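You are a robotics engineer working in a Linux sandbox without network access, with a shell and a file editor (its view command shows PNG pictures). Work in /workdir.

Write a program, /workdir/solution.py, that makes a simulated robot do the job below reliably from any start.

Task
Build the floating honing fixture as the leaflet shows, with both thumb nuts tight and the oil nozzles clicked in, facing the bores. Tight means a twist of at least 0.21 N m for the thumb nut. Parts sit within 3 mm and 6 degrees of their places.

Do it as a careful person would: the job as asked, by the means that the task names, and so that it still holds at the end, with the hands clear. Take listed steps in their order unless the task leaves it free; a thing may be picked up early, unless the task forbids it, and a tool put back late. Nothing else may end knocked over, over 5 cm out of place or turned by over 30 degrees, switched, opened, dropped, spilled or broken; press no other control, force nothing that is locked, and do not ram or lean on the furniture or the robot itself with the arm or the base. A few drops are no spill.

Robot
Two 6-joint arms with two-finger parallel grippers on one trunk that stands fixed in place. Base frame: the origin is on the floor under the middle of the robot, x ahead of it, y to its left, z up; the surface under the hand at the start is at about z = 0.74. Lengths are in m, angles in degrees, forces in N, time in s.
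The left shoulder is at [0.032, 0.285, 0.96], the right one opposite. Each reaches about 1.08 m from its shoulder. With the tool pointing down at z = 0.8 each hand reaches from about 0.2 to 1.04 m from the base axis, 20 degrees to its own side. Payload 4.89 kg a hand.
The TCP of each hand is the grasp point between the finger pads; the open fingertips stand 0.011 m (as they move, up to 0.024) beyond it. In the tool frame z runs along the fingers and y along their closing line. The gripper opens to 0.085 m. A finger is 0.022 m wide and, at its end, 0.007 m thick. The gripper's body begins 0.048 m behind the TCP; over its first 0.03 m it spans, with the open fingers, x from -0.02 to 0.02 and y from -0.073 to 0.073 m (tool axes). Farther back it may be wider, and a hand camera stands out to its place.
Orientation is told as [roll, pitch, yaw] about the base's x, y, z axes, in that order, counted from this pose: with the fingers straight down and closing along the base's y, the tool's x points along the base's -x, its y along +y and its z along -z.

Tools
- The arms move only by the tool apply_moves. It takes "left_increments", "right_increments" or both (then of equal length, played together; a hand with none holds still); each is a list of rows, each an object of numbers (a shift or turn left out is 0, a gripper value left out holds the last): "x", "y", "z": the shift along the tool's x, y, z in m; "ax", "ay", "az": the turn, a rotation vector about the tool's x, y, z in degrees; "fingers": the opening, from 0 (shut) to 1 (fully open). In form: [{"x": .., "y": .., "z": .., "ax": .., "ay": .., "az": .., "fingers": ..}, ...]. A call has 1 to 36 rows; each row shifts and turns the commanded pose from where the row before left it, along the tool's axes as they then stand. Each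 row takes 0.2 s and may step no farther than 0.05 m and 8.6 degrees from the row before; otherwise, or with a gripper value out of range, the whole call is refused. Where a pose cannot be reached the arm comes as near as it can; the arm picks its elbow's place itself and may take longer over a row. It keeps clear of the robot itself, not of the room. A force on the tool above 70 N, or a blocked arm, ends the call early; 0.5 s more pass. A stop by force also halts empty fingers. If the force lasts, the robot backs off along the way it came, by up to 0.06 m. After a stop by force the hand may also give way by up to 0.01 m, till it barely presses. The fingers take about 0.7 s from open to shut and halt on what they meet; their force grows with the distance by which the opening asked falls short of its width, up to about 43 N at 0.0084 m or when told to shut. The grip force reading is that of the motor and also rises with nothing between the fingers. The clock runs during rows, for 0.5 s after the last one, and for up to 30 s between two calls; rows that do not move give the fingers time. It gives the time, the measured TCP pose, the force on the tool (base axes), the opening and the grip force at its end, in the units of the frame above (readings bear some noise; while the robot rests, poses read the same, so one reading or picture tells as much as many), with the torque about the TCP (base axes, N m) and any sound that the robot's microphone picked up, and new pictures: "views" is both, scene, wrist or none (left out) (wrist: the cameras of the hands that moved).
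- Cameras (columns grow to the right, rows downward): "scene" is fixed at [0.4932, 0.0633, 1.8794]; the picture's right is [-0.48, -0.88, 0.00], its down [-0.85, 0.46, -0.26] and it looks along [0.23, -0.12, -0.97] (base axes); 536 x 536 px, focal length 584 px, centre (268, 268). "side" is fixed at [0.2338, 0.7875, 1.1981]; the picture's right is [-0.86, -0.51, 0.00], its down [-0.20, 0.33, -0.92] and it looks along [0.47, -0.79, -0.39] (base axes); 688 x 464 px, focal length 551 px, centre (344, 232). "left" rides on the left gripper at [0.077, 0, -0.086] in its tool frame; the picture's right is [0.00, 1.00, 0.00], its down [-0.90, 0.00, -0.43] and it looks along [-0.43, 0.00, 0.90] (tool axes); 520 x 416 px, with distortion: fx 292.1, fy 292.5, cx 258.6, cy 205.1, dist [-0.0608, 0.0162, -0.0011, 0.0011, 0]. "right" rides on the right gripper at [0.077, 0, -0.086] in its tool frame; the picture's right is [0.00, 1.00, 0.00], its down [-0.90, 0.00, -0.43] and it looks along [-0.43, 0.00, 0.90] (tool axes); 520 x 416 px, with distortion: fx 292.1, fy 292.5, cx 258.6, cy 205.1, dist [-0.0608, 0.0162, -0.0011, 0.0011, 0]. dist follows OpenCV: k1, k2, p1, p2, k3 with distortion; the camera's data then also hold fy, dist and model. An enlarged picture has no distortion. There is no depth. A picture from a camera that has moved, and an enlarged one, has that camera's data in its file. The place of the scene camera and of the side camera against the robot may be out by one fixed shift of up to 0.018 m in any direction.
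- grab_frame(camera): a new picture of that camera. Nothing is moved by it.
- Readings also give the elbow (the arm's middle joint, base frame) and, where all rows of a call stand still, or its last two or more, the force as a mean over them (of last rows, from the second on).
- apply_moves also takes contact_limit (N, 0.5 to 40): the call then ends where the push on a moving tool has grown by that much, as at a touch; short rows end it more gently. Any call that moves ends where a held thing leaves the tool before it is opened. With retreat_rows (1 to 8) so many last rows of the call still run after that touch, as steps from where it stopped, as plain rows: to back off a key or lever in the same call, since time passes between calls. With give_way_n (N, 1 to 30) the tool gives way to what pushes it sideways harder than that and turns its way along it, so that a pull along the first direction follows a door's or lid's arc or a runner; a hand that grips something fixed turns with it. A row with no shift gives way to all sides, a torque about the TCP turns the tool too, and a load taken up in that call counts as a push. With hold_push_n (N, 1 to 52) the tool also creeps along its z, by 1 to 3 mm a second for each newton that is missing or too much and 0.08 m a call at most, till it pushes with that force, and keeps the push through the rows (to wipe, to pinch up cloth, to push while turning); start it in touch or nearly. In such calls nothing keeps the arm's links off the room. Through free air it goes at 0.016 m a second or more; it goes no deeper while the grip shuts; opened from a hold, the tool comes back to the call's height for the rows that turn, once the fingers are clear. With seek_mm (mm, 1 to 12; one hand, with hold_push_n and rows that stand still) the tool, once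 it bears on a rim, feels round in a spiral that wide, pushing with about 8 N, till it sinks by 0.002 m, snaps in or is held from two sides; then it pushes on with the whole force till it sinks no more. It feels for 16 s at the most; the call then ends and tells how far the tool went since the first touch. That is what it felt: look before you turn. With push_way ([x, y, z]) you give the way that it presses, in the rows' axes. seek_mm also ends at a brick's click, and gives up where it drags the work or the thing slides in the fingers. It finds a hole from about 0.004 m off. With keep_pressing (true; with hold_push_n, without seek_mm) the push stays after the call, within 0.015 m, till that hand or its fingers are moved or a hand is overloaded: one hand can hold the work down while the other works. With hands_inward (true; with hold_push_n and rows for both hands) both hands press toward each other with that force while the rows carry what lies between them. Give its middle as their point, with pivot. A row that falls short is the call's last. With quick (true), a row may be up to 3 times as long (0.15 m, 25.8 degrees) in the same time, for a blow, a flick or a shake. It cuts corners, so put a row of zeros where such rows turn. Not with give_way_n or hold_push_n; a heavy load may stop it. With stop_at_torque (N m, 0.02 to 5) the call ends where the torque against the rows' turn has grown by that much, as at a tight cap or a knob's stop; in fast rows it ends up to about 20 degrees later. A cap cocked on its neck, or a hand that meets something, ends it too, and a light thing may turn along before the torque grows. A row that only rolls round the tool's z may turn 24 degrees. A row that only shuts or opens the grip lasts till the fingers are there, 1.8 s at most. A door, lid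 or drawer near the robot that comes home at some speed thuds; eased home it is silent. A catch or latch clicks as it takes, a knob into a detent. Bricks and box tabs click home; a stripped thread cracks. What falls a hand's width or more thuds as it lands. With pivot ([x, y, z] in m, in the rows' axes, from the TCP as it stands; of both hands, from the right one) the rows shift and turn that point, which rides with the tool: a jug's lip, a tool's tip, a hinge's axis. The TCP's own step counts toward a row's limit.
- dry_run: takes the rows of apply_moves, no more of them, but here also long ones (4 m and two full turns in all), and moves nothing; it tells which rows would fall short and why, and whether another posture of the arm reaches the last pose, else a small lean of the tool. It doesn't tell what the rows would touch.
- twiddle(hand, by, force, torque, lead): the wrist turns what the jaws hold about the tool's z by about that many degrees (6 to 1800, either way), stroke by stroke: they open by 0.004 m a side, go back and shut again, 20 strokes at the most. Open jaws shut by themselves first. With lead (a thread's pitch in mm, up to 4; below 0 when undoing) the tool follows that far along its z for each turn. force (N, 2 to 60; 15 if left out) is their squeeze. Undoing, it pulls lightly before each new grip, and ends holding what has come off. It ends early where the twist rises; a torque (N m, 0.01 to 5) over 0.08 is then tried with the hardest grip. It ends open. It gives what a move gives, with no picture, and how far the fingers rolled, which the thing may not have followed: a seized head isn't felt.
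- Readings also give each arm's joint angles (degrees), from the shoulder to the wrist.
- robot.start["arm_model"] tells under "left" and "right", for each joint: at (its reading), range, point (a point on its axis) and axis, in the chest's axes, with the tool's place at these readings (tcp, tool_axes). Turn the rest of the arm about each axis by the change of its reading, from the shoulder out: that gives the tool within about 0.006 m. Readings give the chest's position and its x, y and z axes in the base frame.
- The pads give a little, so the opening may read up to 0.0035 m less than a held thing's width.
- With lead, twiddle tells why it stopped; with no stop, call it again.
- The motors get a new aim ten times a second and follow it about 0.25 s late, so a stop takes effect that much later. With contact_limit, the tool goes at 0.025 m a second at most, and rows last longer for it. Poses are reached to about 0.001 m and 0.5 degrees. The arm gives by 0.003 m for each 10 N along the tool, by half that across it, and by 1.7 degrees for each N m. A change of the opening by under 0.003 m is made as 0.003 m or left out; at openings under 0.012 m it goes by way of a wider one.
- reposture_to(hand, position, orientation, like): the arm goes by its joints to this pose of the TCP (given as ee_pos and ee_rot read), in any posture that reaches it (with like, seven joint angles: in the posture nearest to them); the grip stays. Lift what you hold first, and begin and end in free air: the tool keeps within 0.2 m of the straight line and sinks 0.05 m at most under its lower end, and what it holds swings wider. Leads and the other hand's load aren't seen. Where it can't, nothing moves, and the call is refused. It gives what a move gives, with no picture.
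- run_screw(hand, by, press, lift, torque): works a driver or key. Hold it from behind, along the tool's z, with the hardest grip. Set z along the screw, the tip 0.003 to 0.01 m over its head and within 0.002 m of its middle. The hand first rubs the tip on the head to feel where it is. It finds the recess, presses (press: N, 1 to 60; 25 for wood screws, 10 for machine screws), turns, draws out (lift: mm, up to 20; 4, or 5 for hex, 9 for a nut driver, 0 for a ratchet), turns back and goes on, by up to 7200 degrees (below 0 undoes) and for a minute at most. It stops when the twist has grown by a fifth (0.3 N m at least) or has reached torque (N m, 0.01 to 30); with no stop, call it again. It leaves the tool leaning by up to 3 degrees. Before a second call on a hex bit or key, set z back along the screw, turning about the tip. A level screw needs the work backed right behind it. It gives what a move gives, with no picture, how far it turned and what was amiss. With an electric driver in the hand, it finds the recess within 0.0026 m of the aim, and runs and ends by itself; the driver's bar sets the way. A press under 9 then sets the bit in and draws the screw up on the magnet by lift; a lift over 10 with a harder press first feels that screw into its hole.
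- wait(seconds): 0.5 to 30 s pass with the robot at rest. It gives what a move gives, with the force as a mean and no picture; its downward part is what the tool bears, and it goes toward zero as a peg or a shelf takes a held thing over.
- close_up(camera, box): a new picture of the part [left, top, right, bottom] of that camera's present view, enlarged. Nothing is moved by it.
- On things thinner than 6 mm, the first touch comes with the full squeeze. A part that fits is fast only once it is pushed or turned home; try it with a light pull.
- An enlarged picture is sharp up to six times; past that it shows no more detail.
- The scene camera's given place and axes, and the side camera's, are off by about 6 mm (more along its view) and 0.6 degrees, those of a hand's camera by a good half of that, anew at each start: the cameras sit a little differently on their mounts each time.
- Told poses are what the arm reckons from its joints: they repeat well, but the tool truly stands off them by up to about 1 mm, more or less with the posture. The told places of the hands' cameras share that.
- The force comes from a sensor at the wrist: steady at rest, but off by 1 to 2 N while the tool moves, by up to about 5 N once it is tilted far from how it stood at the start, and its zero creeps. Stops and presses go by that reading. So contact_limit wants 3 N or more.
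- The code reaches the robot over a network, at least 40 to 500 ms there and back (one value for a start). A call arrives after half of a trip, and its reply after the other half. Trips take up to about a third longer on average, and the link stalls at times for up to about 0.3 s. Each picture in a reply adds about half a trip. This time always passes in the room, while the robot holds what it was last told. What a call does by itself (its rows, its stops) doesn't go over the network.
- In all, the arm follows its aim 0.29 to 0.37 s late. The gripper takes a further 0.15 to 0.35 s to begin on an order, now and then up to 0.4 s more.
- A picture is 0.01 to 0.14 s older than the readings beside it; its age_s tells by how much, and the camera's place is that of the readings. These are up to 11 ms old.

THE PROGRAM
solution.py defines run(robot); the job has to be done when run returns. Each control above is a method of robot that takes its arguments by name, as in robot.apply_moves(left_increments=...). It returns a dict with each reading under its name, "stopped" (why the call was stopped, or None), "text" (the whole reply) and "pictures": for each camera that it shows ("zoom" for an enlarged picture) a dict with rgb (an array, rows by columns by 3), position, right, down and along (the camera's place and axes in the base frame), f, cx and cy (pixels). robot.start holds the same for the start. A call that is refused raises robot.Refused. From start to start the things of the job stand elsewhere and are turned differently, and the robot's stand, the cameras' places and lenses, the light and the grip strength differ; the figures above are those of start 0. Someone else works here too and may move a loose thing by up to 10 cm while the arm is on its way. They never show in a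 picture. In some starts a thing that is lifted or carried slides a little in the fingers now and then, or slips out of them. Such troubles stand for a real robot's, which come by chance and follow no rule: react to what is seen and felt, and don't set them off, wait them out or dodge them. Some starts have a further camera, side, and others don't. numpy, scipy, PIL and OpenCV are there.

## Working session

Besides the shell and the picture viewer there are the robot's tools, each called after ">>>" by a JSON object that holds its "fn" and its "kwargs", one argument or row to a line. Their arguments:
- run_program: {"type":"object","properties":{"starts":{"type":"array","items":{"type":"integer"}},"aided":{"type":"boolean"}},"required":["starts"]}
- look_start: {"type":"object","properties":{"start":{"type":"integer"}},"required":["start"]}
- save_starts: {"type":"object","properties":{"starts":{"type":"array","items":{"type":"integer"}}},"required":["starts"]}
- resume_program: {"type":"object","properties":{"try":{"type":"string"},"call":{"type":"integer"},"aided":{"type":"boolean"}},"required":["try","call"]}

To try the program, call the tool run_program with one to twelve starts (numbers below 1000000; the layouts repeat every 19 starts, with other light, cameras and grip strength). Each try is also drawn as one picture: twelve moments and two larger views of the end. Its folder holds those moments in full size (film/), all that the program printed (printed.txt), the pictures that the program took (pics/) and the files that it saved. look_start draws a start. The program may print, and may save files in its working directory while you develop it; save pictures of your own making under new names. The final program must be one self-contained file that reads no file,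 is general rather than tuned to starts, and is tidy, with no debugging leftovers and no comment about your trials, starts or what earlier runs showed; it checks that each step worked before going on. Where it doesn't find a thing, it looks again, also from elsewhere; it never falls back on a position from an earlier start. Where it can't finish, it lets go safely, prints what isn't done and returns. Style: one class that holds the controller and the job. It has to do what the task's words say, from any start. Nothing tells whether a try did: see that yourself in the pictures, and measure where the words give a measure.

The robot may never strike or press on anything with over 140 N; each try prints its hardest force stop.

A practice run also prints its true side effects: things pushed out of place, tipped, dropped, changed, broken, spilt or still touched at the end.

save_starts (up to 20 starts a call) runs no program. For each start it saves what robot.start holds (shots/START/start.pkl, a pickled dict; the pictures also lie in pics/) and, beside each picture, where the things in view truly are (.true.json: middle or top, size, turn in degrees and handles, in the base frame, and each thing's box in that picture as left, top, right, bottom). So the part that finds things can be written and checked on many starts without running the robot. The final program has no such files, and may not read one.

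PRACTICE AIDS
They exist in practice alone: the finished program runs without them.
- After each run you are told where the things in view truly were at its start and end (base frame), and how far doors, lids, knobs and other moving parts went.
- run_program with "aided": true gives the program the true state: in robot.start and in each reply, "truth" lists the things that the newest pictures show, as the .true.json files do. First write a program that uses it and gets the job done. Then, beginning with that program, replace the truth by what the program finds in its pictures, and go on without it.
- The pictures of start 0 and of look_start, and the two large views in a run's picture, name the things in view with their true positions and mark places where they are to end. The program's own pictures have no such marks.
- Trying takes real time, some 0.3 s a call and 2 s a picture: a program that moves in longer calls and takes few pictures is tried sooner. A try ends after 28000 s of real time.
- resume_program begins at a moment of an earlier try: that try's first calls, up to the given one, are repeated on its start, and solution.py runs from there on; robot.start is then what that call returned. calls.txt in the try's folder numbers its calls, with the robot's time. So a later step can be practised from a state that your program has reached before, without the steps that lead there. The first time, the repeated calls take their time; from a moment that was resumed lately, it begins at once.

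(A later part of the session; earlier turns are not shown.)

```bash
cd /workdir && sed -n 1,300p src/4_planning.py
```

```text
# ---------------------------------------------------------------------------------------------
# What the arms and hands can do
# ---------------------------------------------------------------------------------------------

HANDS = ("left", "right")
FULL_OPENING = 85.3
DOWN = spin(Y, 180)
UPPER_ARM, FOREARM, WRIST_OFFSET, WRIST_LINK, HAND_LENGTH = 425.0, 392.0, 134.0, 100.0, 242.0
LONGEST_STRETCH, WIDEST_ROLL = 812.0, 169.0
BELLY = np.vstack([-46 * Z, 24 * spokes(6) - 40 * Z, 42 * spokes(10) - 22 * Z])
MAP_CORNER, MAP_SIZE = np.array([200, -900]), (1800, 1200)


def tip_reach(width):
    """How far the fingertips stand beyond the TCP; they swing on links."""
    return np.sqrt(57.5 ** 2 - (width / 2 - 5.7) ** 2) - 33


def hand_solids(width, opening):
    """The fingers, as they sweep from an opening to a width, and the rest of the hand."""
    tip, inner, outer = tip_reach(width), width / 2, opening / 2
    sides = [np.eye(4), spin(Z, 180)]
    fingers = [box((-11, inner, tip - 8), (11, outer + 7.5, tip), side) for side in sides]
    fingers += [box((-11, inner, tip - 46), (11, outer + 14.5, tip_reach(opening) - 7), side) for side in sides]
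    body = [box((-20, inner, -60), (20, outer + 35, tip - 42), side) for side in sides]
    body += [box((-20, -75, -105), (20, 75, -48)), tube(0, 42, -HAND_LENGTH - 50, -100),
             box((-52, -20, -124), (-28, 20, -85)), box((30, -22, -125), (106, 22, -86))]
    return fingers, body


@lru_cache(maxsize=None)
def hand_clouds(width, opening):
    fingers, body = hand_solids(width, opening)
    return shell(fingers, 4.0), shell(body, 14.0)


def posture(shoulder, tool):
    """How the arm stands for a tool pose: its swivel, its stretch, the last joint's roll, its joints."""
    wrist = tool[:3, 3] - HAND_LENGTH * tool[:3, 2]
    offset = np.sign(shoulder[1]) * WRIST_OFFSET
    radius = max(norm((wrist - shoulder)[:2]), WRIST_OFFSET)
    swivel = heading(wrist - shoulder) + np.degrees(np.arcsin(offset / radius))
    normal = spin(Z, swivel)[:3, 1]
    link = unit(np.cross(tool[:3, 2], normal))
    knuckle = wrist - WRIST_LINK * link
    reach = knuckle + offset * normal - shoulder
    stretch = norm(reach)
    ahead = (UPPER_ARM ** 2 - FOREARM ** 2 + stretch ** 2) / (2 * stretch)
    aloft = np.sqrt(max(UPPER_ARM ** 2 - ahead ** 2, 0))
    elbow = shoulder + (ahead * reach + aloft * np.cross(reach, normal)) / stretch
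    roll = np.degrees(np.arctan2(link @ tool[:3, 1], -link @ tool[:3, 0]))
    return Record(swivel=swivel, stretch=stretch, roll=roll, joints=np.array([elbow, shoulder + reach, knuckle, wrist]))


def arm_cloud(arm):
    """The undersides of the forearm and the wrist."""
    elbow, cuff, knuckle, wrist = arm.joints
    spans = [(elbow, cuff, 16), (cuff, knuckle, 6), (knuckle + 0.5 * (knuckle - wrist), wrist, 7)]
    return (np.vstack([np.linspace(*span) for span in spans])[:, None] + BELLY).reshape(-1, 3)


def strain(shoulder, tool):
    """A cost for the posture of the arm; infinite where the arm cannot or should not stand so."""
    arm = posture(shoulder, tool)
    if not 300 < arm.stretch < LONGEST_STRETCH or abs(arm.roll) > WIDEST_ROLL or arm.joints[1:, 0].min() < 270:
        return np.inf
    return (max(arm.stretch - 720, 0) / 60) ** 2 + (max(arm.stretch - 798, 0) / 5) ** 2 + (arm.roll / 125) ** 6


def within_reach(shoulder, tool):
    """The tool pose, drawn in toward the shoulder as far as the arm needs."""
    for _ in range(30):
        arm = posture(shoulder, tool)
        excess = arm.stretch - LONGEST_STRETCH - 1
        if excess < 0:
            break
        tool = shifted(tool, -(excess + 0.5) * spin(Z, arm.swivel)[:3, 0])
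    return tool


def arc(shoulder, start, goal):
    """Poses from start to goal that turn the way which keeps the last joint within its range."""
    leans = [swing(-Z, pose[:3, 2]) for pose in (start, goal)]
    yaws = [heading((frame(turn=-lean) @ pose)[:3, 1]) - 90 for lean, pose in zip(leans, (start, goal))]
    first, last = posture(shoulder, start), posture(shoulder, goal)
    turn = last.swivel - first.swivel - last.roll + first.roll
    turn += wrapped(yaws[1] - yaws[0] - turn)
    count = 2 + int(max(norm(goal[:3, 3] - start[:3, 3]) / 30, (abs(turn) + norm(leans[1] - leans[0])) / 7.5))
    return [frame(at, lean) @ spin(Z, yaw) @ DOWN for at, lean, yaw in zip(
        np.linspace(start[:3, 3], goal[:3, 3], count), np.linspace(*leans, count),
        np.linspace(yaws[0], yaws[0] + turn, count))]


def map_cells(points):
    return points[..., :2] - MAP_CORNER


def relief(things, table):
    """Height maps, a millimetre a cell, of the things on the table, widened by three margins."""
    heights = np.full(MAP_SIZE, table, np.float32)
    for thing in things:
        cloud = cloud_of(thing)
        column, row = np.clip(np.rint(map_cells(cloud)).astype(int), 0, np.subtract(MAP_SIZE[::-1], 1)).T
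        np.maximum.at(heights, (row, column), cloud[:, 2].astype(np.float32))
    tight = cv2.dilate(heights, np.ones((3, 3)))
    easy = cv2.dilate(tight, cv2.getStructuringElement(cv2.MORPH_ELLIPSE, (5, 5)))
    return Record(tight=tight, easy=easy, wide=cv2.dilate(easy, cv2.getStructuringElement(cv2.MORPH_ELLIPSE, (13, 13))))


def heights_over(heights, points):
    return points[:, 2] - pixel_values(heights, map_cells(points), 0)


def clear_way(shoulder, way, load, heights):
    """The way, raised in gentle slopes where the load (a cloud in the tool frame) or the arm needs it."""
    for _ in range(2):
        way = [within_reach(shoulder, pose) for pose in way]
        clouds = [np.vstack([carry(pose, load), arm_cloud(posture(shoulder, pose))]) for pose in way]
        needs = [pose[2, 3] + 22 - heights_over(heights, cloud).min() for pose, cloud in zip(way, clouds)]
        apart = abs(np.arange(len(way)) - np.arange(len(way))[:, None])
        levels = np.max(needs - 16 * np.maximum(apart - 2, 0), axis=1)
        way = [shifted(pose, max(0, level - pose[2, 3]) * Z) for pose, level in zip(way, levels)]
    return [within_reach(shoulder, pose) for pose in way]


def hands_clear(between, width, other_width):
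    """Whether a second hand, at a pose in the first one's frame, can come and go along its axis."""
    solids = sum(hand_solids(width, width + 20), [])
    cloud = np.vstack(hand_clouds(other_width, other_width + 20))
    return all(distance(solids, carry(between, cloud - back * Z)).min() > 5 for back in (0, 40))


def access(shoulder, tool, width, ground, lift=40):
    """The cost of bringing the fingers down by lift to a tool pose, round a width, and their opening."""
    cost = max(strain(shoulder, tool), strain(shoulder, shifted(tool, lift * Z)))
    if cost < np.inf:
        for gap, heights, penalty in ((7, ground.easy, 0), (4.5, ground.easy, 0.7), (2.5, ground.tight, 4)):
            fingers, body = (carry(tool, cloud) for cloud in hand_clouds(width, width + 2 * gap))
            if heights_over(heights, fingers).min() > 0.3 and heights_over(ground.wide, body).min() > 4:
                room = heights_over(ground.wide, arm_cloud(posture(shoulder, tool))).min()
                return (cost + penalty + (room < 25) if room > 8 else np.inf), width + 2 * gap
    return np.inf, FULL_OPENING


# ---------------------------------------------------------------------------------------------
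# Grips: tool poses in a part's frame. Grips with the same key differ only by the part's symmetry.
# ---------------------------------------------------------------------------------------------

TILTS = (0, 10, 20, 30, 40, 50, 62, -10, -20)
SYMMETRY = {"float ring": 180, "nest": 180, "bridge": 180, "nozzle": 360}
GRIP_HEIGHTS = {"guide sleeve": (3, 13.3), "float ring": (2,), "nest": (3,), "bushing": (3, 9.8),
                "spacer": (22, 30), "thumb nut": (7,)}


def grip_at(key, seat, azimuth, tilt, low, width, cost=0.0, slant=0, up=None):
    """The hand leans by tilt about its closing line, and by slant across it. The tips' lowest corner
    is at height low on the seat's z axis, or as far beside it as centres the pads. up is the way of
    the part that is to point upward when it is set down, if that is not as it lay."""
    tool, side = spin(Y, 180 + tilt), 1 if tilt >= 0 else -1
    corner = carry(tool, (-11 * side, 0, tip_reach(width))) - side * 11 * max(0, 1 - abs(tilt) / 45) * X
    low += (width / 2 + 10) * np.sin(np.radians(abs(slant)))
    pose = seat @ spin(Z, azimuth) @ turned_about(shifted(tool, low * Z - corner), slant * X, 7 * Z)
    cost += abs(tilt) / 15 + (tilt / 30) ** 2 + (tilt < 0) + 25 * (tilt > 50) + (slant / 2.5) ** 2
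    return Record(key=(*key, slant), pose=pose, width=width, up=up, cost=cost)


@lru_cache(maxsize=None)
def dragging_grips():
    """Grips anywhere along the bridge; they need not bear its weight."""
    return [grip_at((tilt, y, end), spin(Z, end) @ frame(y * Y), 90, tilt, 1.3, 48, slant=slant)
            for end, y, tilt, slant in product((0, 180), spread(96, 16), TILTS, (0, 5, -5))]


@lru_cache(maxsize=None)
def standing_grips(kind):
    """Grips from above on a part that is the right way up."""
    if kind == "bridge":
        return [grip_at((tilt, y), spin(Z, end) @ frame(y * Y), 90, tilt, 2, 48, abs(y) / 12)
                for end, y, tilt in product((0, 180), (0, 12, -12, 24, -24, 36, -36), TILTS)]
    if kind == "nozzle":
        return [grip_at((tilt, azimuth), np.eye(4), azimuth, tilt, 69, 16, up=unit(Y + Z))
                for azimuth, tilt in product((0, 180), (0, 10, 20, -10, -20))]
    shape = SHAPES[kind]
    return [grip_at((tilt, low, azimuth % SYMMETRY.get(kind, 15)), np.eye(4), azimuth, tilt, low, 2 * shape.radius,
                    max(0, 12 - shape.height + low) / 6)
            for azimuth, tilt, low in product(range(0, 360, 15), TILTS, GRIP_HEIGHTS[kind])]


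def upright(pose):
    return pose[2, 2] > 0.7


def lying_frame(pose, at, way):
    """The frame at a point of a part with x along a way of the part, y level and z upward."""
    seat, side = frame(at), unit(np.cross(pose[2, :3], way))
    seat[:3, :3] = np.column_stack([way, side, np.cross(way, side)])
    return seat


def lying_nozzle_grips(pose):
    """Grips on the stem; where there is no room for them, one on the spout."""
    grips = []
    for end, tilt in product((0, 180), TILTS):
        for at, slant in product((22, 30, 38, 46, 54, 62), (0, 6, -6, 10, -10)):
            stem = lying_frame(pose, at * Z, Z) @ frame(-7 * Z)
            grips.append(grip_at(("stem", tilt, at, end), stem, end, tilt, 1.3, 14, abs(at - 38) / 15, slant))
        if tilt <= 30 and abs(pose[2, 0]) < 0.4:
            spout = lying_frame(pose, (20, 0, 81), unit(X - pose[2, 0] * pose[2, :3])) @ frame(-4 * Z)
            if np.dot((spout @ spin(Z, end))[:3, 0], X) * tilt >= 0 or tilt == 10:
                grips.append(grip_at(("spout", tilt, end), spout, end, tilt, 1.3, 8, 25))
    return grips


def tumbled_grips(kind, pose):
    """Grips on a round part that has fallen over. The steep ones bring it a quarter turn nearer to
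    upright; the others, which cost more, only shift it."""
    shape, width = SHAPES[kind], 2 * SHAPES[kind].radius
    if pose[2, 2] < -0.7:
        seat, azimuths = overturned(kind, np.eye(4)), range(0, 360, 15)
        grips = [grip_at((tilt, azimuth), seat, azimuth, tilt, 2, width, 20) for azimuth, tilt in product(azimuths, TILTS)]
        return grips + [grip_at(("turn", tilt, azimuth), seat, azimuth, tilt, 2, width,
                                up=np.sign(tilt) * (seat @ spin(Z, azimuth))[:3, 0])
                        for azimuth, tilt in product(azimuths, (50, -40))]
    seat = lying_frame(pose, shape.middle, Z)
    grips = [grip_at((tilt, end), seat, end, tilt, -min(8, shape.radius - 2), width, 20)
             for end, tilt in product((0, 180), TILTS)]
    grips += [grip_at(("faces", tilt, end, y), seat @ frame(y * Y), end, tilt, -min(8, shape.radius - 2),
                      shape.height, 30 + abs(y)) for end, tilt, y in product((90, 270), TILTS, (0, 5, -5))]
    seats = [spin(Z, heading(pose[2, :3]))]
    if kind not in ONE_WAY_UP:
        seats.append(overturned(kind, seats[0]))
    for seat, (end, tilt) in product(seats, ((0, 50), (180, -40))):
        raised = frame(max(0, 22 * np.cos(np.radians(tilt)) + 1.5 - shape.radius) * X)
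        grips.append(grip_at(("turn", tilt), seat @ raised, end, tilt, max(2, shape.height / 2 - 9), width, up=seat[:3, 2]))
    return grips


def shoving_poses(shoulder, part, way):
    """Tool poses from which the shut fingertips can push a part that way."""
    cloud, centre = cloud_of(part), centre_of(part)
    ahead = cloud[abs((cloud - centre) @ np.cross(Z, way)) < 14]
    lean = np.cross(unit((centre - shoulder) * (1, 1, 0)), Z)
    for tilt, yaw in product((0, 15, 30, 45), range(0, 360, 90)):
        tool = frame(centre, tilt * lean) @ spin(Z, heading(way) + yaw) @ DOWN
        tips = carry(tool, hand_clouds(0, 0)[0])
        for lift in (1.5, (cloud[:, 2].max() - cloud[:, 2].min()) * 0.7):
            low = tips + (cloud[:, 2].min() + lift - tips[:, 2].min()) * Z
            front = low[low[:, 2] < cloud[:, 2].max() + 3] @ way
            yield shifted(tool, low[0] - tips[0] + ((ahead @ way).min() - 7 - front.max()) * way), tilt / 15 + lift / 4


def grips_of(kind, pose):
    if kind == "bridge":
        return standing_grips(kind) + [grip for grip in dragging_grips() if grip.key[-1] and abs(grip.key[1]) <= 32]
    if upright(pose):
        return standing_grips(kind)
    return lying_nozzle_grips(pose) if kind == "nozzle" else tumbled_grips(kind, pose)


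def grip_options(shoulder, grips, pose, ground, lift=40, extra_cost=lambda tool: 0.0):
    """For each key of the grips, the cheapest one that the arm can make on a part at this pose."""
    options = {}
    for grip in grips:
        tool = pose @ grip.pose
        cost = grip.cost + extra_cost(tool)
        if tool[2, 2] < -0.45 and (grip.key not in options or cost < options[grip.key].cost):
            effort, opening = access(shoulder, tool, grip.width, ground, lift)
            if cost + effort < (options[grip.key].cost if grip.key in options else np.inf):
                options[grip.key] = Record(cost=cost + effort, tool=tool, opening=opening, grip=grip)
    return options


# ---------------------------------------------------------------------------------------------
# What is on the table. A thing is a Record of kind, pose and whether it is loose.
# ---------------------------------------------------------------------------------------------

PART_COUNTS = {"bridge": 1, "nozzle": 2, "float ring": 2, "guide sleeve": 2, "nest": 2, "bushing": 2,
               "thumb nut": 2, "spacer": 2}


def solids_of(things):
    return [solid for thing in things for solid in placed(SHAPES[thing.kind].solids, thing.pose)]


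def cloud_of(thing):
    return carry(thing.pose, SHAPES[thing.kind].cloud)


def centre_of(thing):
    return carry(thing.pose, SHAPES[thing.kind].middle)


def near(things, point, reach):
    return [thing for thing in things if norm(centre_of(thing) - point) < reach + SHAPES[thing.kind].extent]


def gap_between(thing, other):
    return distance(solids_of([thing]), cloud_of(other)[::9]).min()
```

```bash
cd /workdir && sed -n 300,530p src/4_planning.py
```

```text
    return distance(solids_of([thing]), cloud_of(other)[::9]).min()


def without(things, *dropped):
    return [thing for thing in things if not any(thing is other for other in dropped)]


def lies_on(upper, lower):
    """Whether the lower thing could not be lifted without the upper one."""
    solids, cloud = solids_of([lower]), cloud_of(upper)[::3]
    cloud = cloud[distance(solids, cloud) > 1.5]
    return sum((distance(solids, cloud - drop * Z) < -0.5).sum() for drop in (6, 12, 24, 48, 64, 80)) > 12


def floor_at(plate, point):
    """The height of the flat top under a point: the plate's or the table's."""
    x, y, _ = carry(inverse(plate.pose), point)
    return plate.pose[2, 3] - (0 if -45 < x < 70 and abs(y) < 125 else PLATE_HEIGHT)


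def lies_flat(kind, pose, height):
    cloud = SHAPES[kind].cloud
    return abs(carry(pose, cloud) - carry(levelled(kind, pose, height), cloud)).max() < 3.5


def coincide(part, other):
    """Whether two finds are the same, whatever their heights."""
    cloud = cloud_of(other)[::5] + (centre_of(part) - centre_of(other))[2] * Z
    return part.kind == other.kind and distance(solids_of([part]), cloud).max() < 7


def lacking(things, kind):
    return PART_COUNTS[kind] - sum(thing.kind == kind for thing in things)


def work_area(table, step):
    return grid(range(420, 1200, step), range(-700, 701, step), (table,))


def find_surroundings(view, plate):
    """The bridge's rest, the nozzles' holder and the leaflet, as far as the view shows them."""
    table, yaw = plate.pose[2, 3] - PLATE_HEIGHT, heading(plate.pose[:3, 0])
    area = work_area(table, 6)
    boards = search(SHAPES["leaflet"], [spin(Z, yaw + turn) for turn in spread(15, 3)], area[area[:, 0] > 850],
                    view, 7.0, [10, 10, 1, 0.5, 3, 4])
    things = [Record(kind="leaflet", pose=board.pose @ frame(-4 * X), loose=False)
              for board in boards[:1] if board.merit > 0.4]
    for kind, radius in (("rest", 20), ("holder", 12)):
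        area = work_area(table, 4)
        area = area[heights_over(relief([plate] + things, table).wide, area) > -1]
        fits = search(SHAPES[kind], [spin(Z, yaw)], spots_of(view, GREY, area, 0, radius, 0.6), view, 5.0,
                      [8, 8, 1, 0.3, 0.3, 4], 3)
        things += [Record(kind=kind, pose=found.pose, loose=False) for found in fits[:1] if found.merit > 0.35]
    return things


def raised_to(shape, pose, view, floor):
    """The pose, slid up the line of sight as far as it is sunk into the floor."""
    ray = carry(pose, shape.middle) - view.pose[:3, 3]
    return shifted(pose, ray * max(0, floor - carry(pose, shape.cloud)[:, 2].min()) / ray[2])


def bench_area(view, table):
    """Points, 2 mm apart, on as much of the bench top as the view shows."""
    area = work_area(table, 2)
    wood = has_colour(view, area, WOOD).reshape(len(np.unique(area[:, 0])), -1).astype(np.uint8)
    wood = cv2.morphologyEx(wood, cv2.MORPH_OPEN, np.ones((5, 5)))
    inside = np.zeros_like(wood)
    for outline in sorted(cv2.findContours(wood, cv2.RETR_EXTERNAL, cv2.CHAIN_APPROX_SIMPLE)[0], key=cv2.contourArea)[-1:]:
        cv2.fillConvexPoly(inside, cv2.convexHull(outline), 1)
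    return area[cv2.erode(inside, np.ones((25, 25))).ravel() > 0]


def doubt_of(part, doubts):
    """What speaks against a find: earlier ones on the same spot that a closer look did not bear out."""
    return 0.12 * sum(old.kind == part.kind and norm(centre_of(old) - centre_of(part)) < 15 for old in doubts)


def find_loose_parts(view, known, table, doubts=(), remembered=()):
    """The parts in a view that the known things do not account for: those that are still where
    they are remembered, then the others, the plainest first."""
    things, hand = list(known), view.blockers
    fixed = [thing for thing in known if not thing.loose]
    area, heights = bench_area(view, table), relief(fixed, table).tight
    area[:, 2] -= heights_over(cv2.morphologyEx(heights, cv2.MORPH_OPEN, np.ones((17, 17))), area)
    for board in (thing for thing in known if thing.kind == "leaflet"):
        behind, beside = carry(inverse(board.pose), area)[:, :2].T
        area = area[(behind < -10) | (abs(beside) > 220)]
    view.blockers = hand + solids_of(fixed)
    claim(view, [(SHAPES[thing.kind], thing.pose) for thing in fixed], 1.5)
    for part in without(known, *fixed):
        shape = unmarked(SHAPES[part.kind])
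        blank(view, carry(fit(shape, part.pose, [view], [4, 4, 4, 2, 2, 2], 3.0).pose, shape.cloud), shape)
    for part in remembered:
        shape = unmarked(SHAPES[part.kind])
        found = fit(shape, part.pose, [view], [2, 2, 0.5, 0.5, 0.5, 0.5])
        if found.sight > 0.12 and found.merit - doubt_of(part, doubts) > 0.6:
            things.append(part)
            blank(view, carry(found.pose, shape.cloud), shape)
    for (manner, least), kind in product((("standing", 0.62), ("lying", 0.52), ("leaning", 0.47)), PART_COUNTS):
        if not lacking(things, kind) or not len(area):
            continue
        shape, finds = unmarked(SHAPES[kind]), []
        view.blockers = hand + solids_of(thing for thing in things if thing.kind in ("bridge", "leaflet"))
        for found in find_parts(kind, view, area, manner):
            cloud, centre = carry(found.pose, shape.cloud), carry(found.pose, shape.middle)
            lying = not upright(found.pose)
            pose = raised_to(shape, found.pose, view, floor_at(known[0], centre) if kind == "nozzle" and lying else table)
            part = Record(kind=kind, pose=pose, loose=True, measured=False, moves=0)
            aloft = np.mean(pixel_values(heights, map_cells(cloud), 0) > table + 1) > 0.25
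            doubt = 0.12 * (aloft and shape.colour == GREY) + 0.06 * (lying and kind != "nozzle")
            finds.append((doubt + doubt_of(part, doubts) + (found.sight < 0.3), found, part))
        for doubt, found, part in sorted(finds, key=lambda each: each[0] - each[1].merit):
            shared = np.mean(distance(solids_of(near(things, centre_of(part), 120)), cloud_of(part)) < 1)
            part.merit = judge(shape, found.pose, [view])["merit"] - doubt
            if lacking(things, kind) and shared < 0.3 and part.merit > least:
                things.append(part)
                blank(view, cloud_of(part), shape)
    return things[len(known):]


# ---------------------------------------------------------------------------------------------
# The leaflet's steps. depth: how far a part goes in after it meets the work. rest: how far above
# its seat it may come to rest when it has gone in. play: how far off its top may then seem to be.
# ---------------------------------------------------------------------------------------------


def step_of(x, y, z, depth, rest=3.0, play=2.8, yaw=0, gap=16):
    places = [frame((x, side, z), yaw * Z) for side in sorted({y, -y})]
    return Record(places=places, depth=depth, rest=rest, play=play, hover=depth + gap)


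STEPS = {
    "guide sleeve": step_of(0, BORE_Y, -12, depth=12),
    "float ring": step_of(0, BORE_Y, 0, depth=7),
    "nest": step_of(0, BORE_Y, 12, depth=4),
    "bushing": step_of(0, BORE_Y, 22, depth=8),
    "spacer": step_of(0, STUD_Y, 0, depth=STUD_HEIGHT, rest=5.0),
    "bridge": step_of(0, 0, 43, depth=STUD_HEIGHT - 43),
    "thumb nut": step_of(0, STUD_Y, 55, depth=STUD_HEIGHT - 55, rest=9.3),
    "nozzle": step_of(NOZZLE_X, BORE_Y, -10, depth=10, rest=7.7, play=9.0, yaw=180, gap=40),
}


def twins(kind, pose):
    """The poses in which a part looks as it does in this one."""
    return [pose @ spin(Z, turn) for turn in range(0, 360, SYMMETRY.get(kind, 15))]


def overturned(kind, pose):
    return pose @ frame(SHAPES[kind].height * Z, 180 * X)


def levelled(kind, pose, height, up=None):
    """The part as it would lie on a flat top at that height: with the least turn, or that way up."""
    shape, now = SHAPES[kind], pose[2, :3]
    if up is None:
        ups = [side[2, :3] for side in NOZZLE_SIDES] if kind == "nozzle" else [Z, -Z, unit(now * (1, 1, 0))]
        up = max(ups, key=now.dot)
    pose = turned_about(pose, swing(pose[:3, :3] @ up, Z), carry(pose, shape.middle))
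    return shifted(pose, (height - carry(pose, shape.cloud)[:, 2].min()) * Z)


def turned_to_match(kind, pose, view):
    """The pose, turned about the part's axis as its tabs, marks or spout show."""
    shape = SHAPES[kind]
    if kind == "nozzle":
        return turn_to_spout(pose, view)
    if kind in ("float ring", "nest") and abs(pose[2, 2]) > 0.7:
        return fit(shape, turn_to_marks(shape, pose, view), [view], [1, 1, 0.5, 1, 1, 3], 0.6).pose
    return frame(pose[:3, 3], swing(Z, pose[:3, 2])) if upright(pose) and kind not in SYMMETRY else pose


def likeliest(shape, fits, fixed, table):
    """The best of the fits that are not sunk into the fixed things or the table."""
    sound = [Record(merit=0.0)]
    for found in fits:
        cloud = carry(found.pose, shape.cloud)
        if np.mean(distance(solids_of(fixed), cloud) < 1) < 0.7 and cloud[:, 2].min() > table - 12 and found.sight > 0.2:
            sound.append(found)
    return max(sound, key=lambda each: each.merit)


def side_up(kind, found, view, floor):
    """The fit of a part whose two faces differ, overturned if the view bears that out better."""
    shape, fits = SHAPES[kind], []
    for pose in (found.pose, overturned(kind, found.pose)):
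        pose = turned_to_match(kind, fit(shape, pose, [view], [2, 2, 3, 3, 3, 1], 2.0).pose, view)
        fits.append(fit(shape, pose, [view], [1] * 6, 0.8))
        gap = abs(carry(fits[-1].pose, shape.cloud)[:, 2].min() - floor)
        fits[-1].odds = fits[-1].merit + 0.05 * upright(pose) - 0.015 * min(gap, 4)
    return max(fits, key=lambda each: each.odds)


def flat_fit(kind, pose, view, floor, up=None):
    """The fit of a part that lies flat on the floor, from a pose that looks alike in the view. A
    nozzle that is laid a given way up may roll, as its spout may rest on something."""
    shape = unmarked(SHAPES[kind])
    flat = levelled(kind, pose, floor, up)
    drop, ray = carry(flat, shape.middle) - carry(pose, shape.middle), carry(pose, shape.middle) - view.pose[:3, 3]
    flat = shifted(flat, ray * drop[2] / ray[2] - drop)
    slack = [3, 3, 0.05, 0.05 if up is None else 10, 0.05, 2]
    return fit(shape, flat, [view], slack, 2.5, spin(Z, heading(flat[:3, 2])))


def settled(kind, found, view, floor, props):
    """A part's pose from its fit in a close view: plumb in a hole, or flat on the floor unless the
    view speaks against that. props are the solids that it may lean on."""
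    shape = unmarked(SHAPES[kind])
    if kind == "nozzle" and found.pose[2, 2] > 0.97:
        plumb = turned_about(found.pose, swing(found.pose[:3, 2], Z), carry(found.pose, 88 * Z))
        return turn_to_spout(fit(shape, plumb, [view], [2, 2, 2, 0.05, 0.05, 2], 1.0).pose, view)
    if kind in ONE_WAY_UP:
        found = side_up(kind, found, view, floor)
    pose = turned_to_match(kind, found.pose, view)
    flat, cloud = flat_fit(kind, pose, view, floor), carry(pose, shape.cloud)
    if kind == "nozzle" and pose[2, 0] > 0:
        rolled = flat_fit(kind, pose, view, floor, unit(pose[2, :3] * (1, 1, 0)))
        flat = rolled if rolled.merit > flat.merit + 0.03 else flat
    propped = distance(props, cloud[cloud[:, 2] > floor + 5]).min(initial=9) < 4 and cloud[:, 2].min() > floor - 3
    if lies_flat(kind, pose, floor) or flat.merit > judge(shape, pose, [view])["merit"] - (0.03 if propped else 0.12):
        return flat.pose if kind == "nozzle" else levelled(kind, turned_to_match(kind, flat.pose, view), floor)
    return raised_to(shape, pose, view, floor)
```

```bash
cd /workdir && sed -n 1,400p src/5_job.py
```

```text
# ---------------------------------------------------------------------------------------------
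# The controller and the job. A step that goes wrong raises RuntimeError and is tried again.
# ---------------------------------------------------------------------------------------------

HOVER = 60.0
TABLE_GUESS = 740.0
NUT_TORQUE, NUT_PITCH, NUT_RUN = 0.3, 1.25, 2200
GRIP_PUSH = 30
TRIES = 10


def plan_of(cost, hand, part, pick, place=None, drag=None):
    """What to do next with a part: bring it to a place, drag it that way, or else set it aside."""
    return Record(cost=cost, hand=hand, part=part, pick=pick, place=place, drag=drag)


class FixtureBuilder:
    def __init__(self, robot):
        self.robot = robot
        self.readings = dict(robot.start)
        self.lenses = robot.start["pictures"]
        self.shoulders = {hand: self.shoulder_of(hand) for hand in HANDS}
        self.mounts = {hand: inverse(self.tool(hand)) @ told_pose(self.lenses[hand]) for hand in HANDS}
        self.corrections = {camera: np.eye(4) for camera in self.lenses}
        self.woods = {camera: wood_chroma(picture["rgb"]) for camera, picture in self.lenses.items()}
        self.holds = dict.fromkeys(HANDS)
        self.clicked = False
        self.plate = None
        self.plate_poses = {}
        self.things = []
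        self.doubts = []
        self.drops = []
        self.snags = []
        self.shaken = False
        self.table = TABLE_GUESS

    # ---- Moving -------------------------------------------------------------------------------

    def shoulder_of(self, hand):
        points = self.readings["arm_model"][hand]["point"]
        local = np.array([points[0][0], points[0][1], points[1][2]])
        return 1000 * (self.readings["chest position"] + local @ np.array(self.readings["chest axes"]))

    def tool(self, hand):
        pose = frame(1000 * np.array(self.readings[hand + "_ee_pos"]))
        pose[:3, :3] = Rotation.from_euler("xyz", self.readings[hand + "_ee_rot"], degrees=True).as_matrix()
        return pose @ DOWN

    def opening(self, hand):
        return 1000 * self.readings[hand + "_opening"]

    def call(self, control, **arguments):
        """Runs a control of the robot, notes its readings and sees that nothing has left the fingers."""
        try:
            self.readings.update(getattr(self.robot, control)(**arguments))
        except self.robot.Refused as refusal:
            raise RuntimeError(f"{control} was refused: {refusal}") from refusal
        self.clicked |= "snap" in self.readings["text"] or "click" in self.readings["text"]
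        for hand, hold in self.holds.items():
            if hold and self.opening(hand) < hold.width - 6:
                self.holds[hand] = None
                self.drops.append(self.tool(hand)[:2, 3])
                raise RuntimeError(f"the {hold.part.kind} has slipped out of the {hand} hand")
        return self.readings["stopped"]

    def play(self, hand, rows, **options):
        """Plays rows till they end or are stopped; tells why they were stopped."""
        for first in range(0, len(rows), 36):
            stopped = self.call("apply_moves", **{hand + "_increments": rows[first:first + 36]}, **options)
            if stopped:
                return stopped
        return None

    def move(self, hand, *goals, stride=32.0, **options):
        rows, pose = [], self.tool(hand)
        for goal in goals:
            way = inverse(pose) @ goal
            count = int(max(norm(way[:3, 3]) / stride, norm(turn_of(way)) / 8.3)) + 1
            turn = turn_of(way) / count
            for index in range(count):
                shift = way[:3, 3] @ frame(turn=index * turn)[:3, :3] / count / 1000
                rows.append(dict(zip(("x", "y", "z", "ax", "ay", "az"), map(float, (*shift, *turn)))))
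            pose = goal
        return self.play(hand, rows, **options)

    def miss(self, hand, goal):
        return apart(self.tool(hand), goal)

    def reach(self, hand, *goals, within=3.0, **options):
        """Moves through free air and sees that the last pose is reached."""
        stopped = self.move(hand, *goals, **options)
        for _ in range(2):
            if not stopped and self.miss(hand, goals[-1]) > within:
                stopped = self.move(hand, goals[-1], **options)
        if stopped or self.miss(hand, goals[-1]) > 6:
            raise RuntimeError(f"the {hand} hand did not get through: {stopped or 'out of reach'}")

    def rise(self, hand, height):
        self.reach(hand, within_reach(self.shoulders[hand], shifted(self.tool(hand), height * Z)), stride=15)

    def set_opening(self, hand, opening):
        if abs(self.opening(hand) - opening) > 2:
            self.play(hand, [{"fingers": float(np.clip(opening / FULL_OPENING, 0, 1))}])

    def travel(self, hand, goal):
        """Up, across and down to a pose, with the hand, its load and the arm clear of all things."""
        shoulder, hold, start = self.shoulders[hand], self.holds[hand], self.tool(hand)
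        if self.miss(hand, goal) < 2:
            return
        if not self.holds[self.other(hand)]:
            self.park(self.other(hand))
        clouds = hand_clouds(hold.width, hold.width) if hold else hand_clouds(0, FULL_OPENING)
        load = np.vstack([*clouds, carry(hold.grip, SHAPES[hold.part.kind].cloud[::5])] if hold else clouds)
        way = clear_way(shoulder, arc(shoulder, start, goal), load, self.ground().wide)
        if way[0][2, 3] > start[2, 3] + 3:
            self.reach(hand, way[0], within=6, stride=20)
        self.reach(hand, *way[1:], stride=45)
        goal = within_reach(shoulder, goal)
        if self.miss(hand, goal) > 3:
            self.reach(hand, goal, stride=20, contact_limit=12)

    @staticmethod
    def other(hand):
        return HANDS[hand == "left"]

    def park(self, hand):
        """Takes a hand to its own side, out of the other's way and out of the scene camera's."""
        shoulder, start = self.shoulders[hand], self.tool(hand)
        goal = frame(shoulder + (300, 130 * np.sign(shoulder[1]), 40)) @ DOWN
        if self.miss(hand, goal) > 20:
            way = [within_reach(shoulder, shifted(pose, max(0, self.table + 190 - pose[2, 3]) * Z))
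                   for pose in arc(shoulder, start, goal)]
            self.reach(hand, way[0], within=6, stride=20)
            self.reach(hand, *way[1:], within=6, stride=45)

    # ---- Looking ------------------------------------------------------------------------------

    def ground(self, *ignored):
        held = [hold.part for hold in self.holds.values() if hold]
        return relief(without(self.things, *ignored, *held), self.table)

    def close_up(self, camera, box_of_pixels):
        return self.robot.close_up(camera=camera, box=[int(edge) for edge in box_of_pixels])["pictures"]["zoom"]

    def sharp_picture(self, camera, count):
        """The camera's whole view, from count by count enlarged parts."""
        height, width = self.lenses[camera]["rgb"].shape[:2]
        size = np.array([width, height]) // count + 2
        corners = product(*(np.linspace(0, end, count).astype(int) for end in (width, height) - size))
        return mosaic([self.close_up(camera, (*corner, *(corner + size))) for corner in corners])

    def scene_view(self):
        for hand in HANDS:
            self.park(hand)
        picture = self.sharp_picture("scene", 3)
        return view_of(picture, told_pose(picture) @ self.corrections["scene"], self.woods["scene"])

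    def hand_view(self, hand, points=None):
        """A view from a hand's camera, enlarged to the given points."""
        lens, tool = self.lenses[hand], self.tool(hand)
        size = np.array(lens["rgb"].shape[1::-1])
        low, span = np.zeros(2), size
        if points is not None:
            camera = Record(pose=tool @ self.mounts[hand], f=lens["f"], centre=np.array([lens["cx"], lens["cy"]]))
            pixels = np.clip(project(camera, points), 0, size)
            span = size * np.clip(((np.ptp(pixels, axis=0) + 30) / size).max(), 0.2, 1)
            low = np.clip((pixels.min(0) + pixels.max(0) - span) / 2, 0, size - span)
        picture = self.close_up(hand, (*low, *(low + span)))
        opening = self.holds[hand].width if self.holds[hand] else self.opening(hand)
        fingers, body = hand_solids(opening, opening)
        return view_of(picture, told_pose(picture) @ self.corrections[hand], self.woods[hand],
                       placed(fingers + body[:3], tool))

    def viewpoint(self, hand, point, roll, offset):
        """The hand upright, rolled against its arm, with the point at that offset from it."""
        shoulder = self.shoulders[hand]
        tool = frame(point, (posture(shoulder, frame(point) @ DOWN).swivel - roll) * Z) @ DOWN
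        return within_reach(shoulder, tool @ frame(-np.array(offset)))

    def look_down_at(self, hand, point, roll, offset):
        self.travel(hand, self.viewpoint(hand, point, roll, offset))
        self.set_opening(hand, FULL_OPENING)
        return self.hand_view(hand)

    def touch_plate(self, hand):
        """The height at which this hand's fingertips meet the plate."""
        ground, shoulder = self.ground(), self.shoulders[hand]
        spots = carry(self.plate.pose, grid((-30, 30), spread(75, 15)))
        yaw = heading(self.plate.pose[:3, 0])
        tools = [frame(spot + (tip_reach(0) + 2) * Z, yaw * Z) @ DOWN for spot in spots]
        tool = min(tools, key=lambda pose: access(shoulder, pose, 0, ground)[0] + 0.004 * abs(pose[1, 3] - spots[:, 1].mean()))
        self.travel(hand, shifted(tool, 25 * Z))
        self.set_opening(hand, 0)
        self.reach(hand, shifted(tool, 8 * Z), contact_limit=6)
        if not self.move(hand, shifted(tool, -14 * Z), stride=1.2, contact_limit=4):
            raise RuntimeError("the fingers did not meet the plate")
        height = self.tool(hand)[2, 3] - tip_reach(0)
        self.rise(hand, 30)
        return height

    def calibrate(self, hand):
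        """Finds how the hand's camera sits, and where the plate is for this arm, from several views."""
        shape, views = SHAPES["plate"], []
        for roll, offset in ((-120, (20, 0, 150)), (0, (40, 90, 210)), (0, (40, -90, 210)), (120, (10, 0, 130))):
            views.append(self.look_down_at(hand, carry(self.plate.pose, 12 * X), roll, offset))
            views[-1].blockers += solids_of(thing for thing in self.things if thing.loose)
        fits = [search(shape, [self.plate.pose], grid(spread(40, 2), spread(40, 2)), view, 3.0,
                       [5, 5, 20, 0.01, 0.01, 2], 1)[0] for view in views]
        self.move_world(frame(np.mean([found.pose[:3, 3] for found in fits], axis=0),
                              np.mean([heading(found.pose[:3, 0]) for found in fits]) * Z))
        pose = self.plate.pose.copy()
        pose[2, 3] = self.touch_plate(hand)
        result = fit(shape, pose, views, [5, 5, 0.01, 0.01, 0.01, 2], 4.0, mount_slack=[4, 4, 4, 0.6, 0.6, 0.6])
        if result.support < 0.6:
            raise RuntimeError(f"the {hand} camera does not show the plate clearly")
        self.corrections[hand] = self.corrections[hand] @ result.mount
        self.plate_poses[hand] = result.pose
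        self.move_world(result.pose)

    def move_world(self, plate_pose):
        """Takes everything known along with a better measure of the plate."""
        change = plate_pose @ inverse(self.plate.pose)
        for thing in self.things:
            thing.pose = change @ thing.pose
        camera = told_pose(self.lenses["scene"])
        self.corrections["scene"] = inverse(camera) @ change @ camera @ self.corrections["scene"]
        self.table = plate_pose[2, 3] - PLATE_HEIGHT

    def get_bearings(self):
        view = self.scene_view()
        plates = find_plate(view, self.table)
        if not plates or plates[0].merit < 0.5:
            raise RuntimeError("the base plate is not to be seen")
        found = plates[0].pose
        pose = frame((*found[:2, 3], self.table + PLATE_HEIGHT), heading(found[:3, 0]) * Z)
        change = pose @ inverse(found)
        view.pose = change @ view.pose
        fit(SHAPES["plate"], pose, [view], [0.01] * 6, 2.0, mount_slack=[5, 5, 5, 0.3, 0.3, 0.3])
        self.corrections["scene"] = inverse(told_pose(self.lenses["scene"])) @ view.pose
        self.plate = Record(kind="plate", pose=pose, loose=False)
        self.things = [self.plate] + find_surroundings(view, self.plate)
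        self.things += find_loose_parts(view, self.things, self.table)
        for hand in HANDS:
            self.calibrate(hand)
        self.look_around()

    def survey(self):
        """Finds all loose parts anew; what was measured closely is kept where it still holds."""
        view, measured = self.scene_view(), [part for part in self.loose() if part.measured]
        self.things = without(self.things, *self.loose())
        for part in find_loose_parts(view, self.things, self.table, self.doubts, measured):
            self.things.append(next((old for old in measured if coincide(old, part)), part))
        self.look_around()

    def covers(self):
        """The bridge, if it lies on top of something that it may hide."""
        return [part for part in self.loose("bridge") if not lies_flat("bridge", part.pose, self.table) and not part.moves]

    def look_around(self):
        """Looks with the hands' cameras for the parts that the scene camera does not show: where
        something was dropped, then all over the bench."""
        spots = self.drops[-1:] + [(x, side * y) for side in (1, -1)
                                   for x, y in ((780, 60), (780, 330), (620, 480), (520, 160))]
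        for x, y in spots:
            if not any(lacking(self.things, kind) for kind in PART_COUNTS) or self.covers():
                return
            view = self.look_down_at(HANDS[int(y < 0)], (x, y, self.table), 0, (10, 0, 220))
            self.things += find_loose_parts(view, self.things, self.table, self.doubts)
        self.doubts = []

    def part_view(self, hand, part, margin=8):
        reach = SHAPES[part.kind].extent + margin
        view = self.hand_view(hand, np.vstack([centre_of(part) + reach * spokes(8), cloud_of(part)[::7]]))
        view.blockers += solids_of(near(without(self.things, part), centre_of(part), 60))
        return view

    def inspect(self, hand, part):
        """Measures a loose part closely with the hand's camera."""
        shape, view = unmarked(SHAPES[part.kind]), self.part_view(hand, part)
        fixed = near(without(self.things, *self.loose()), centre_of(part), 80)
        lowest = cloud_of(part)[:, 2].min()
        turns, lifts = (0,), (0,)
        if part.kind in ("bridge", "nozzle") or lowest > self.table + 3:
            lifts = [lift for lift in spread(15, 3) if lowest + lift > self.table - 4]
        if not upright(part.pose):
            turns = (0, -5, 5)
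        poses = [turned_about(part.pose, turn * Z, centre_of(part)) for turn in turns]
        fits = search(shape, poses, grid(spread(14, 2), spread(14, 2), lifts), view, 2.0, [3, 3, 4, 6, 6, 6])
        best = likeliest(shape, fits, fixed, self.table)
        if best.merit < 0.66:
            wider = self.part_view(hand, part, 40)
            claim(wider, [(SHAPES[thing.kind], thing.pose) for thing in fixed], 1.0)
            other = likeliest(shape, find_again(part.kind, wider, part.pose), fixed, self.table)
            if other.merit > max(best.merit + 0.06, 0.55):
                best, view = other, wider
        part.measured = best.merit > 0.45
        if not part.measured:
            self.doubts.append(Record(kind=part.kind, pose=part.pose))
            raise RuntimeError(f"the {part.kind} is not where it was seen")
        floor = floor_at(self.plate, carry(best.pose, shape.middle))
        props = solids_of(near(without(self.things, part), centre_of(part), shape.extent + 40))
        part.pose = settled(part.kind, best, view, floor, props)

    def inspect_seat(self, hand, part, place):
        """Sees that a part, which has just been let go, sits at its place; tells how far it is turned."""
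        shape, seat = SHAPES[part.kind], self.plate_poses[hand] @ place
        part.pose = seat
        view = self.part_view(hand, part)
        found = fit(shape, seat, [view], [2, 2, 1.5, 2, 2, 1], 2.0)
        part.pose = turned_to_match(part.kind, found.pose, view)
        way = inverse(seat) @ part.pose
        if found.merit < 0.45 or norm(way[:3, 3] * (1, 1, 0.8)) > STEPS[part.kind].play or angle_between(way[:3, 2], Z) > 5:
            raise RuntimeError(f"the {part.kind} does not sit right")
        return wrapped(heading(way[:3, 0]), SYMMETRY.get(part.kind, 1))

    def inspect_hold(self, hand, watcher=None):
        """Measures how the part sits in the fingers, as it may have slid; the other hand may watch."""
        hold, tool = self.holds[hand], self.tool(hand)
        kind, shape, pose = hold.part.kind, SHAPES[hold.part.kind], tool @ hold.grip
        pads = carry(tool, (tip_reach(hold.width) - 5) * Z)
        poses = [turned_about(pose, turn * tool[:3, 1], pads) for turn in sorted(spread(15, 3), key=abs)]
        view = self.hand_view(watcher or hand, np.vstack([carry(each, shape.cloud[::7]) for each in poses[:7]]))
        view.blockers += solids_of(near(without(self.things, hold.part), carry(pose, shape.middle), 80))
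        if watcher:
            view.blockers += placed(sum(hand_solids(hold.width, hold.width), []), tool)
        shifts = grid(spread(9, 1.5), spread(3, 1.5), spread(9, 1.5)) @ tool[:3, :3].T
        roll = 10 if kind == "nozzle" else 1.5
        fits = [fit(shape, pose, [view], [1, 1, 0.3, roll / 3, 1.5, 2], 1.0, tool)]
        fits += [fit(shape, each, [view], [1, 1, 1.5, roll / 3, 1.5, 2], 1.0, tool) for each in poses]
        fits += search(shape, poses, shifts, view, 1.5, [3, 2, 3, roll, 6, 3], 2, tool)
        best = max(fits, key=lambda found: found.support + 0.1 * found.colour + 0.05 * (found is fits[0]))
        if best.support < 0.45:
            raise RuntimeError(f"the {kind} sits askew in the {hand} hand")
        hold.grip = inverse(tool) @ (turn_to_spout(best.pose, view) if kind == "nozzle" else best.pose)

    def inspect_plate(self, hand):
        """Measures the plate anew for this arm as it now stands."""
        view, hold = self.hand_view(hand), self.holds[hand]
        view.blockers += placed(SHAPES[hold.part.kind].solids, self.tool(hand) @ hold.grip)
        view.blockers += solids_of(near(without(self.things, self.plate, hold.part), self.plate.pose[:3, 3], 140))
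        found = fit(SHAPES["plate"], self.plate_poses[hand], [view], [0.8, 0.8, 0.01, 0.01, 0.01, 0.1], 1.2)
        return found.pose if found.support > 0.5 else self.plate_poses[hand]

    # ---- Planning -----------------------------------------------------------------------------

    def pick_options(self, hand, part, ground, grips=None):
        """The grips that a hand can make on a part. Those near to where the hand is cost a little
        less, and those where the fingers have met something before cost much more."""
        tool = self.tool(hand)

        def extra_cost(pose):
            return min(apart(tool, shifted(pose, HOVER * Z)) / 40, 0.8) + 15 * sum(apart(snag, pose) < 18 for snag in self.snags)

        return grip_options(self.shoulders[hand], grips or grips_of(part.kind, part.pose), part.pose, ground, 40, extra_cost)

    def loose(self, kind=None):
        return [thing for thing in self.things if thing.loose and kind in (None, thing.kind)]

    def plan_aside(self, part, patience=2):
        """The grip that moves a part to a free spot, or else one of the parts that are in its way."""
        others = sorted(near(without(self.loose(), part), centre_of(part), 150), key=lambda other: gap_between(other, part))
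        covers = [other for other in others if lies_on(other, part)]
        ground = self.ground(part)
        plans = [plan_of(pick.cost + 7 * (1 + part.moves), hand, part, pick)
                 for hand in HANDS if not covers for pick in self.pick_options(hand, part, ground).values()]
        for other in (covers or others[:4]) if patience else ():
            if not plans and (covers or any(self.pick_options(hand, part, self.ground(part, other)) for hand in HANDS)):
                plans = [Record(**{**vars(plan), "cost": plan.cost + 7}) for plan in self.plan_aside(other, patience - 1)]
        if not plans and not covers and part.measured:
            narrow = Record(**{**vars(ground), "wide": ground.easy})
            plans = [plan_of(pick.cost + 40, hand, part, pick)
                     for hand in HANDS for pick in self.pick_options(hand, part, narrow).values()]
        if not plans and not covers and part.kind == "bridge":
            plans = self.plan_drags(part, ground)
        if not plans and not covers and part.measured:
            plans = self.plan_shoves(part, ground)
        for other in others[:3] if patience and part.measured else ():
            if not plans and not other.moves and gap_between(other, part) < 45:
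                plans = self.plan_aside(other, 0)
        return sorted(plans, key=lambda plan: plan.cost)[:1]

    def plan_drags(self, part, ground):
        """The clear ways to slide the bridge, where it cannot be lifted, to where it can be, or else
        toward an arm."""
        cloud, plans = cloud_of(part)[::7], []
        picks = [(hand, pick) for hand in HANDS
                 for pick in self.pick_options(hand, part, ground, dragging_grips()).values()]
        picks.sort(key=lambda each: each[1].cost)
        for way in spokes(48):
            fitting = picks[:4] + picks[4::6]
            for drag in np.arange(20, 241, 20)[:, None] * way:
                fitting = [(hand, pick) for hand, pick in fitting if
                           access(self.shoulders[hand], shifted(pick.tool, drag), pick.grip.width, ground)[0] < np.inf]
                if not fitting or heights_over(ground.easy, cloud + drag).min() < -2:
                    break
                hand, pick = fitting[0]
                gain = -np.diff(norm(centre_of(part) + [0 * drag, drag] - self.shoulders[hand]))[0]
                plans.append(plan_of(60 + pick.cost - gain / 8, hand, part, pick, drag=drag))
```

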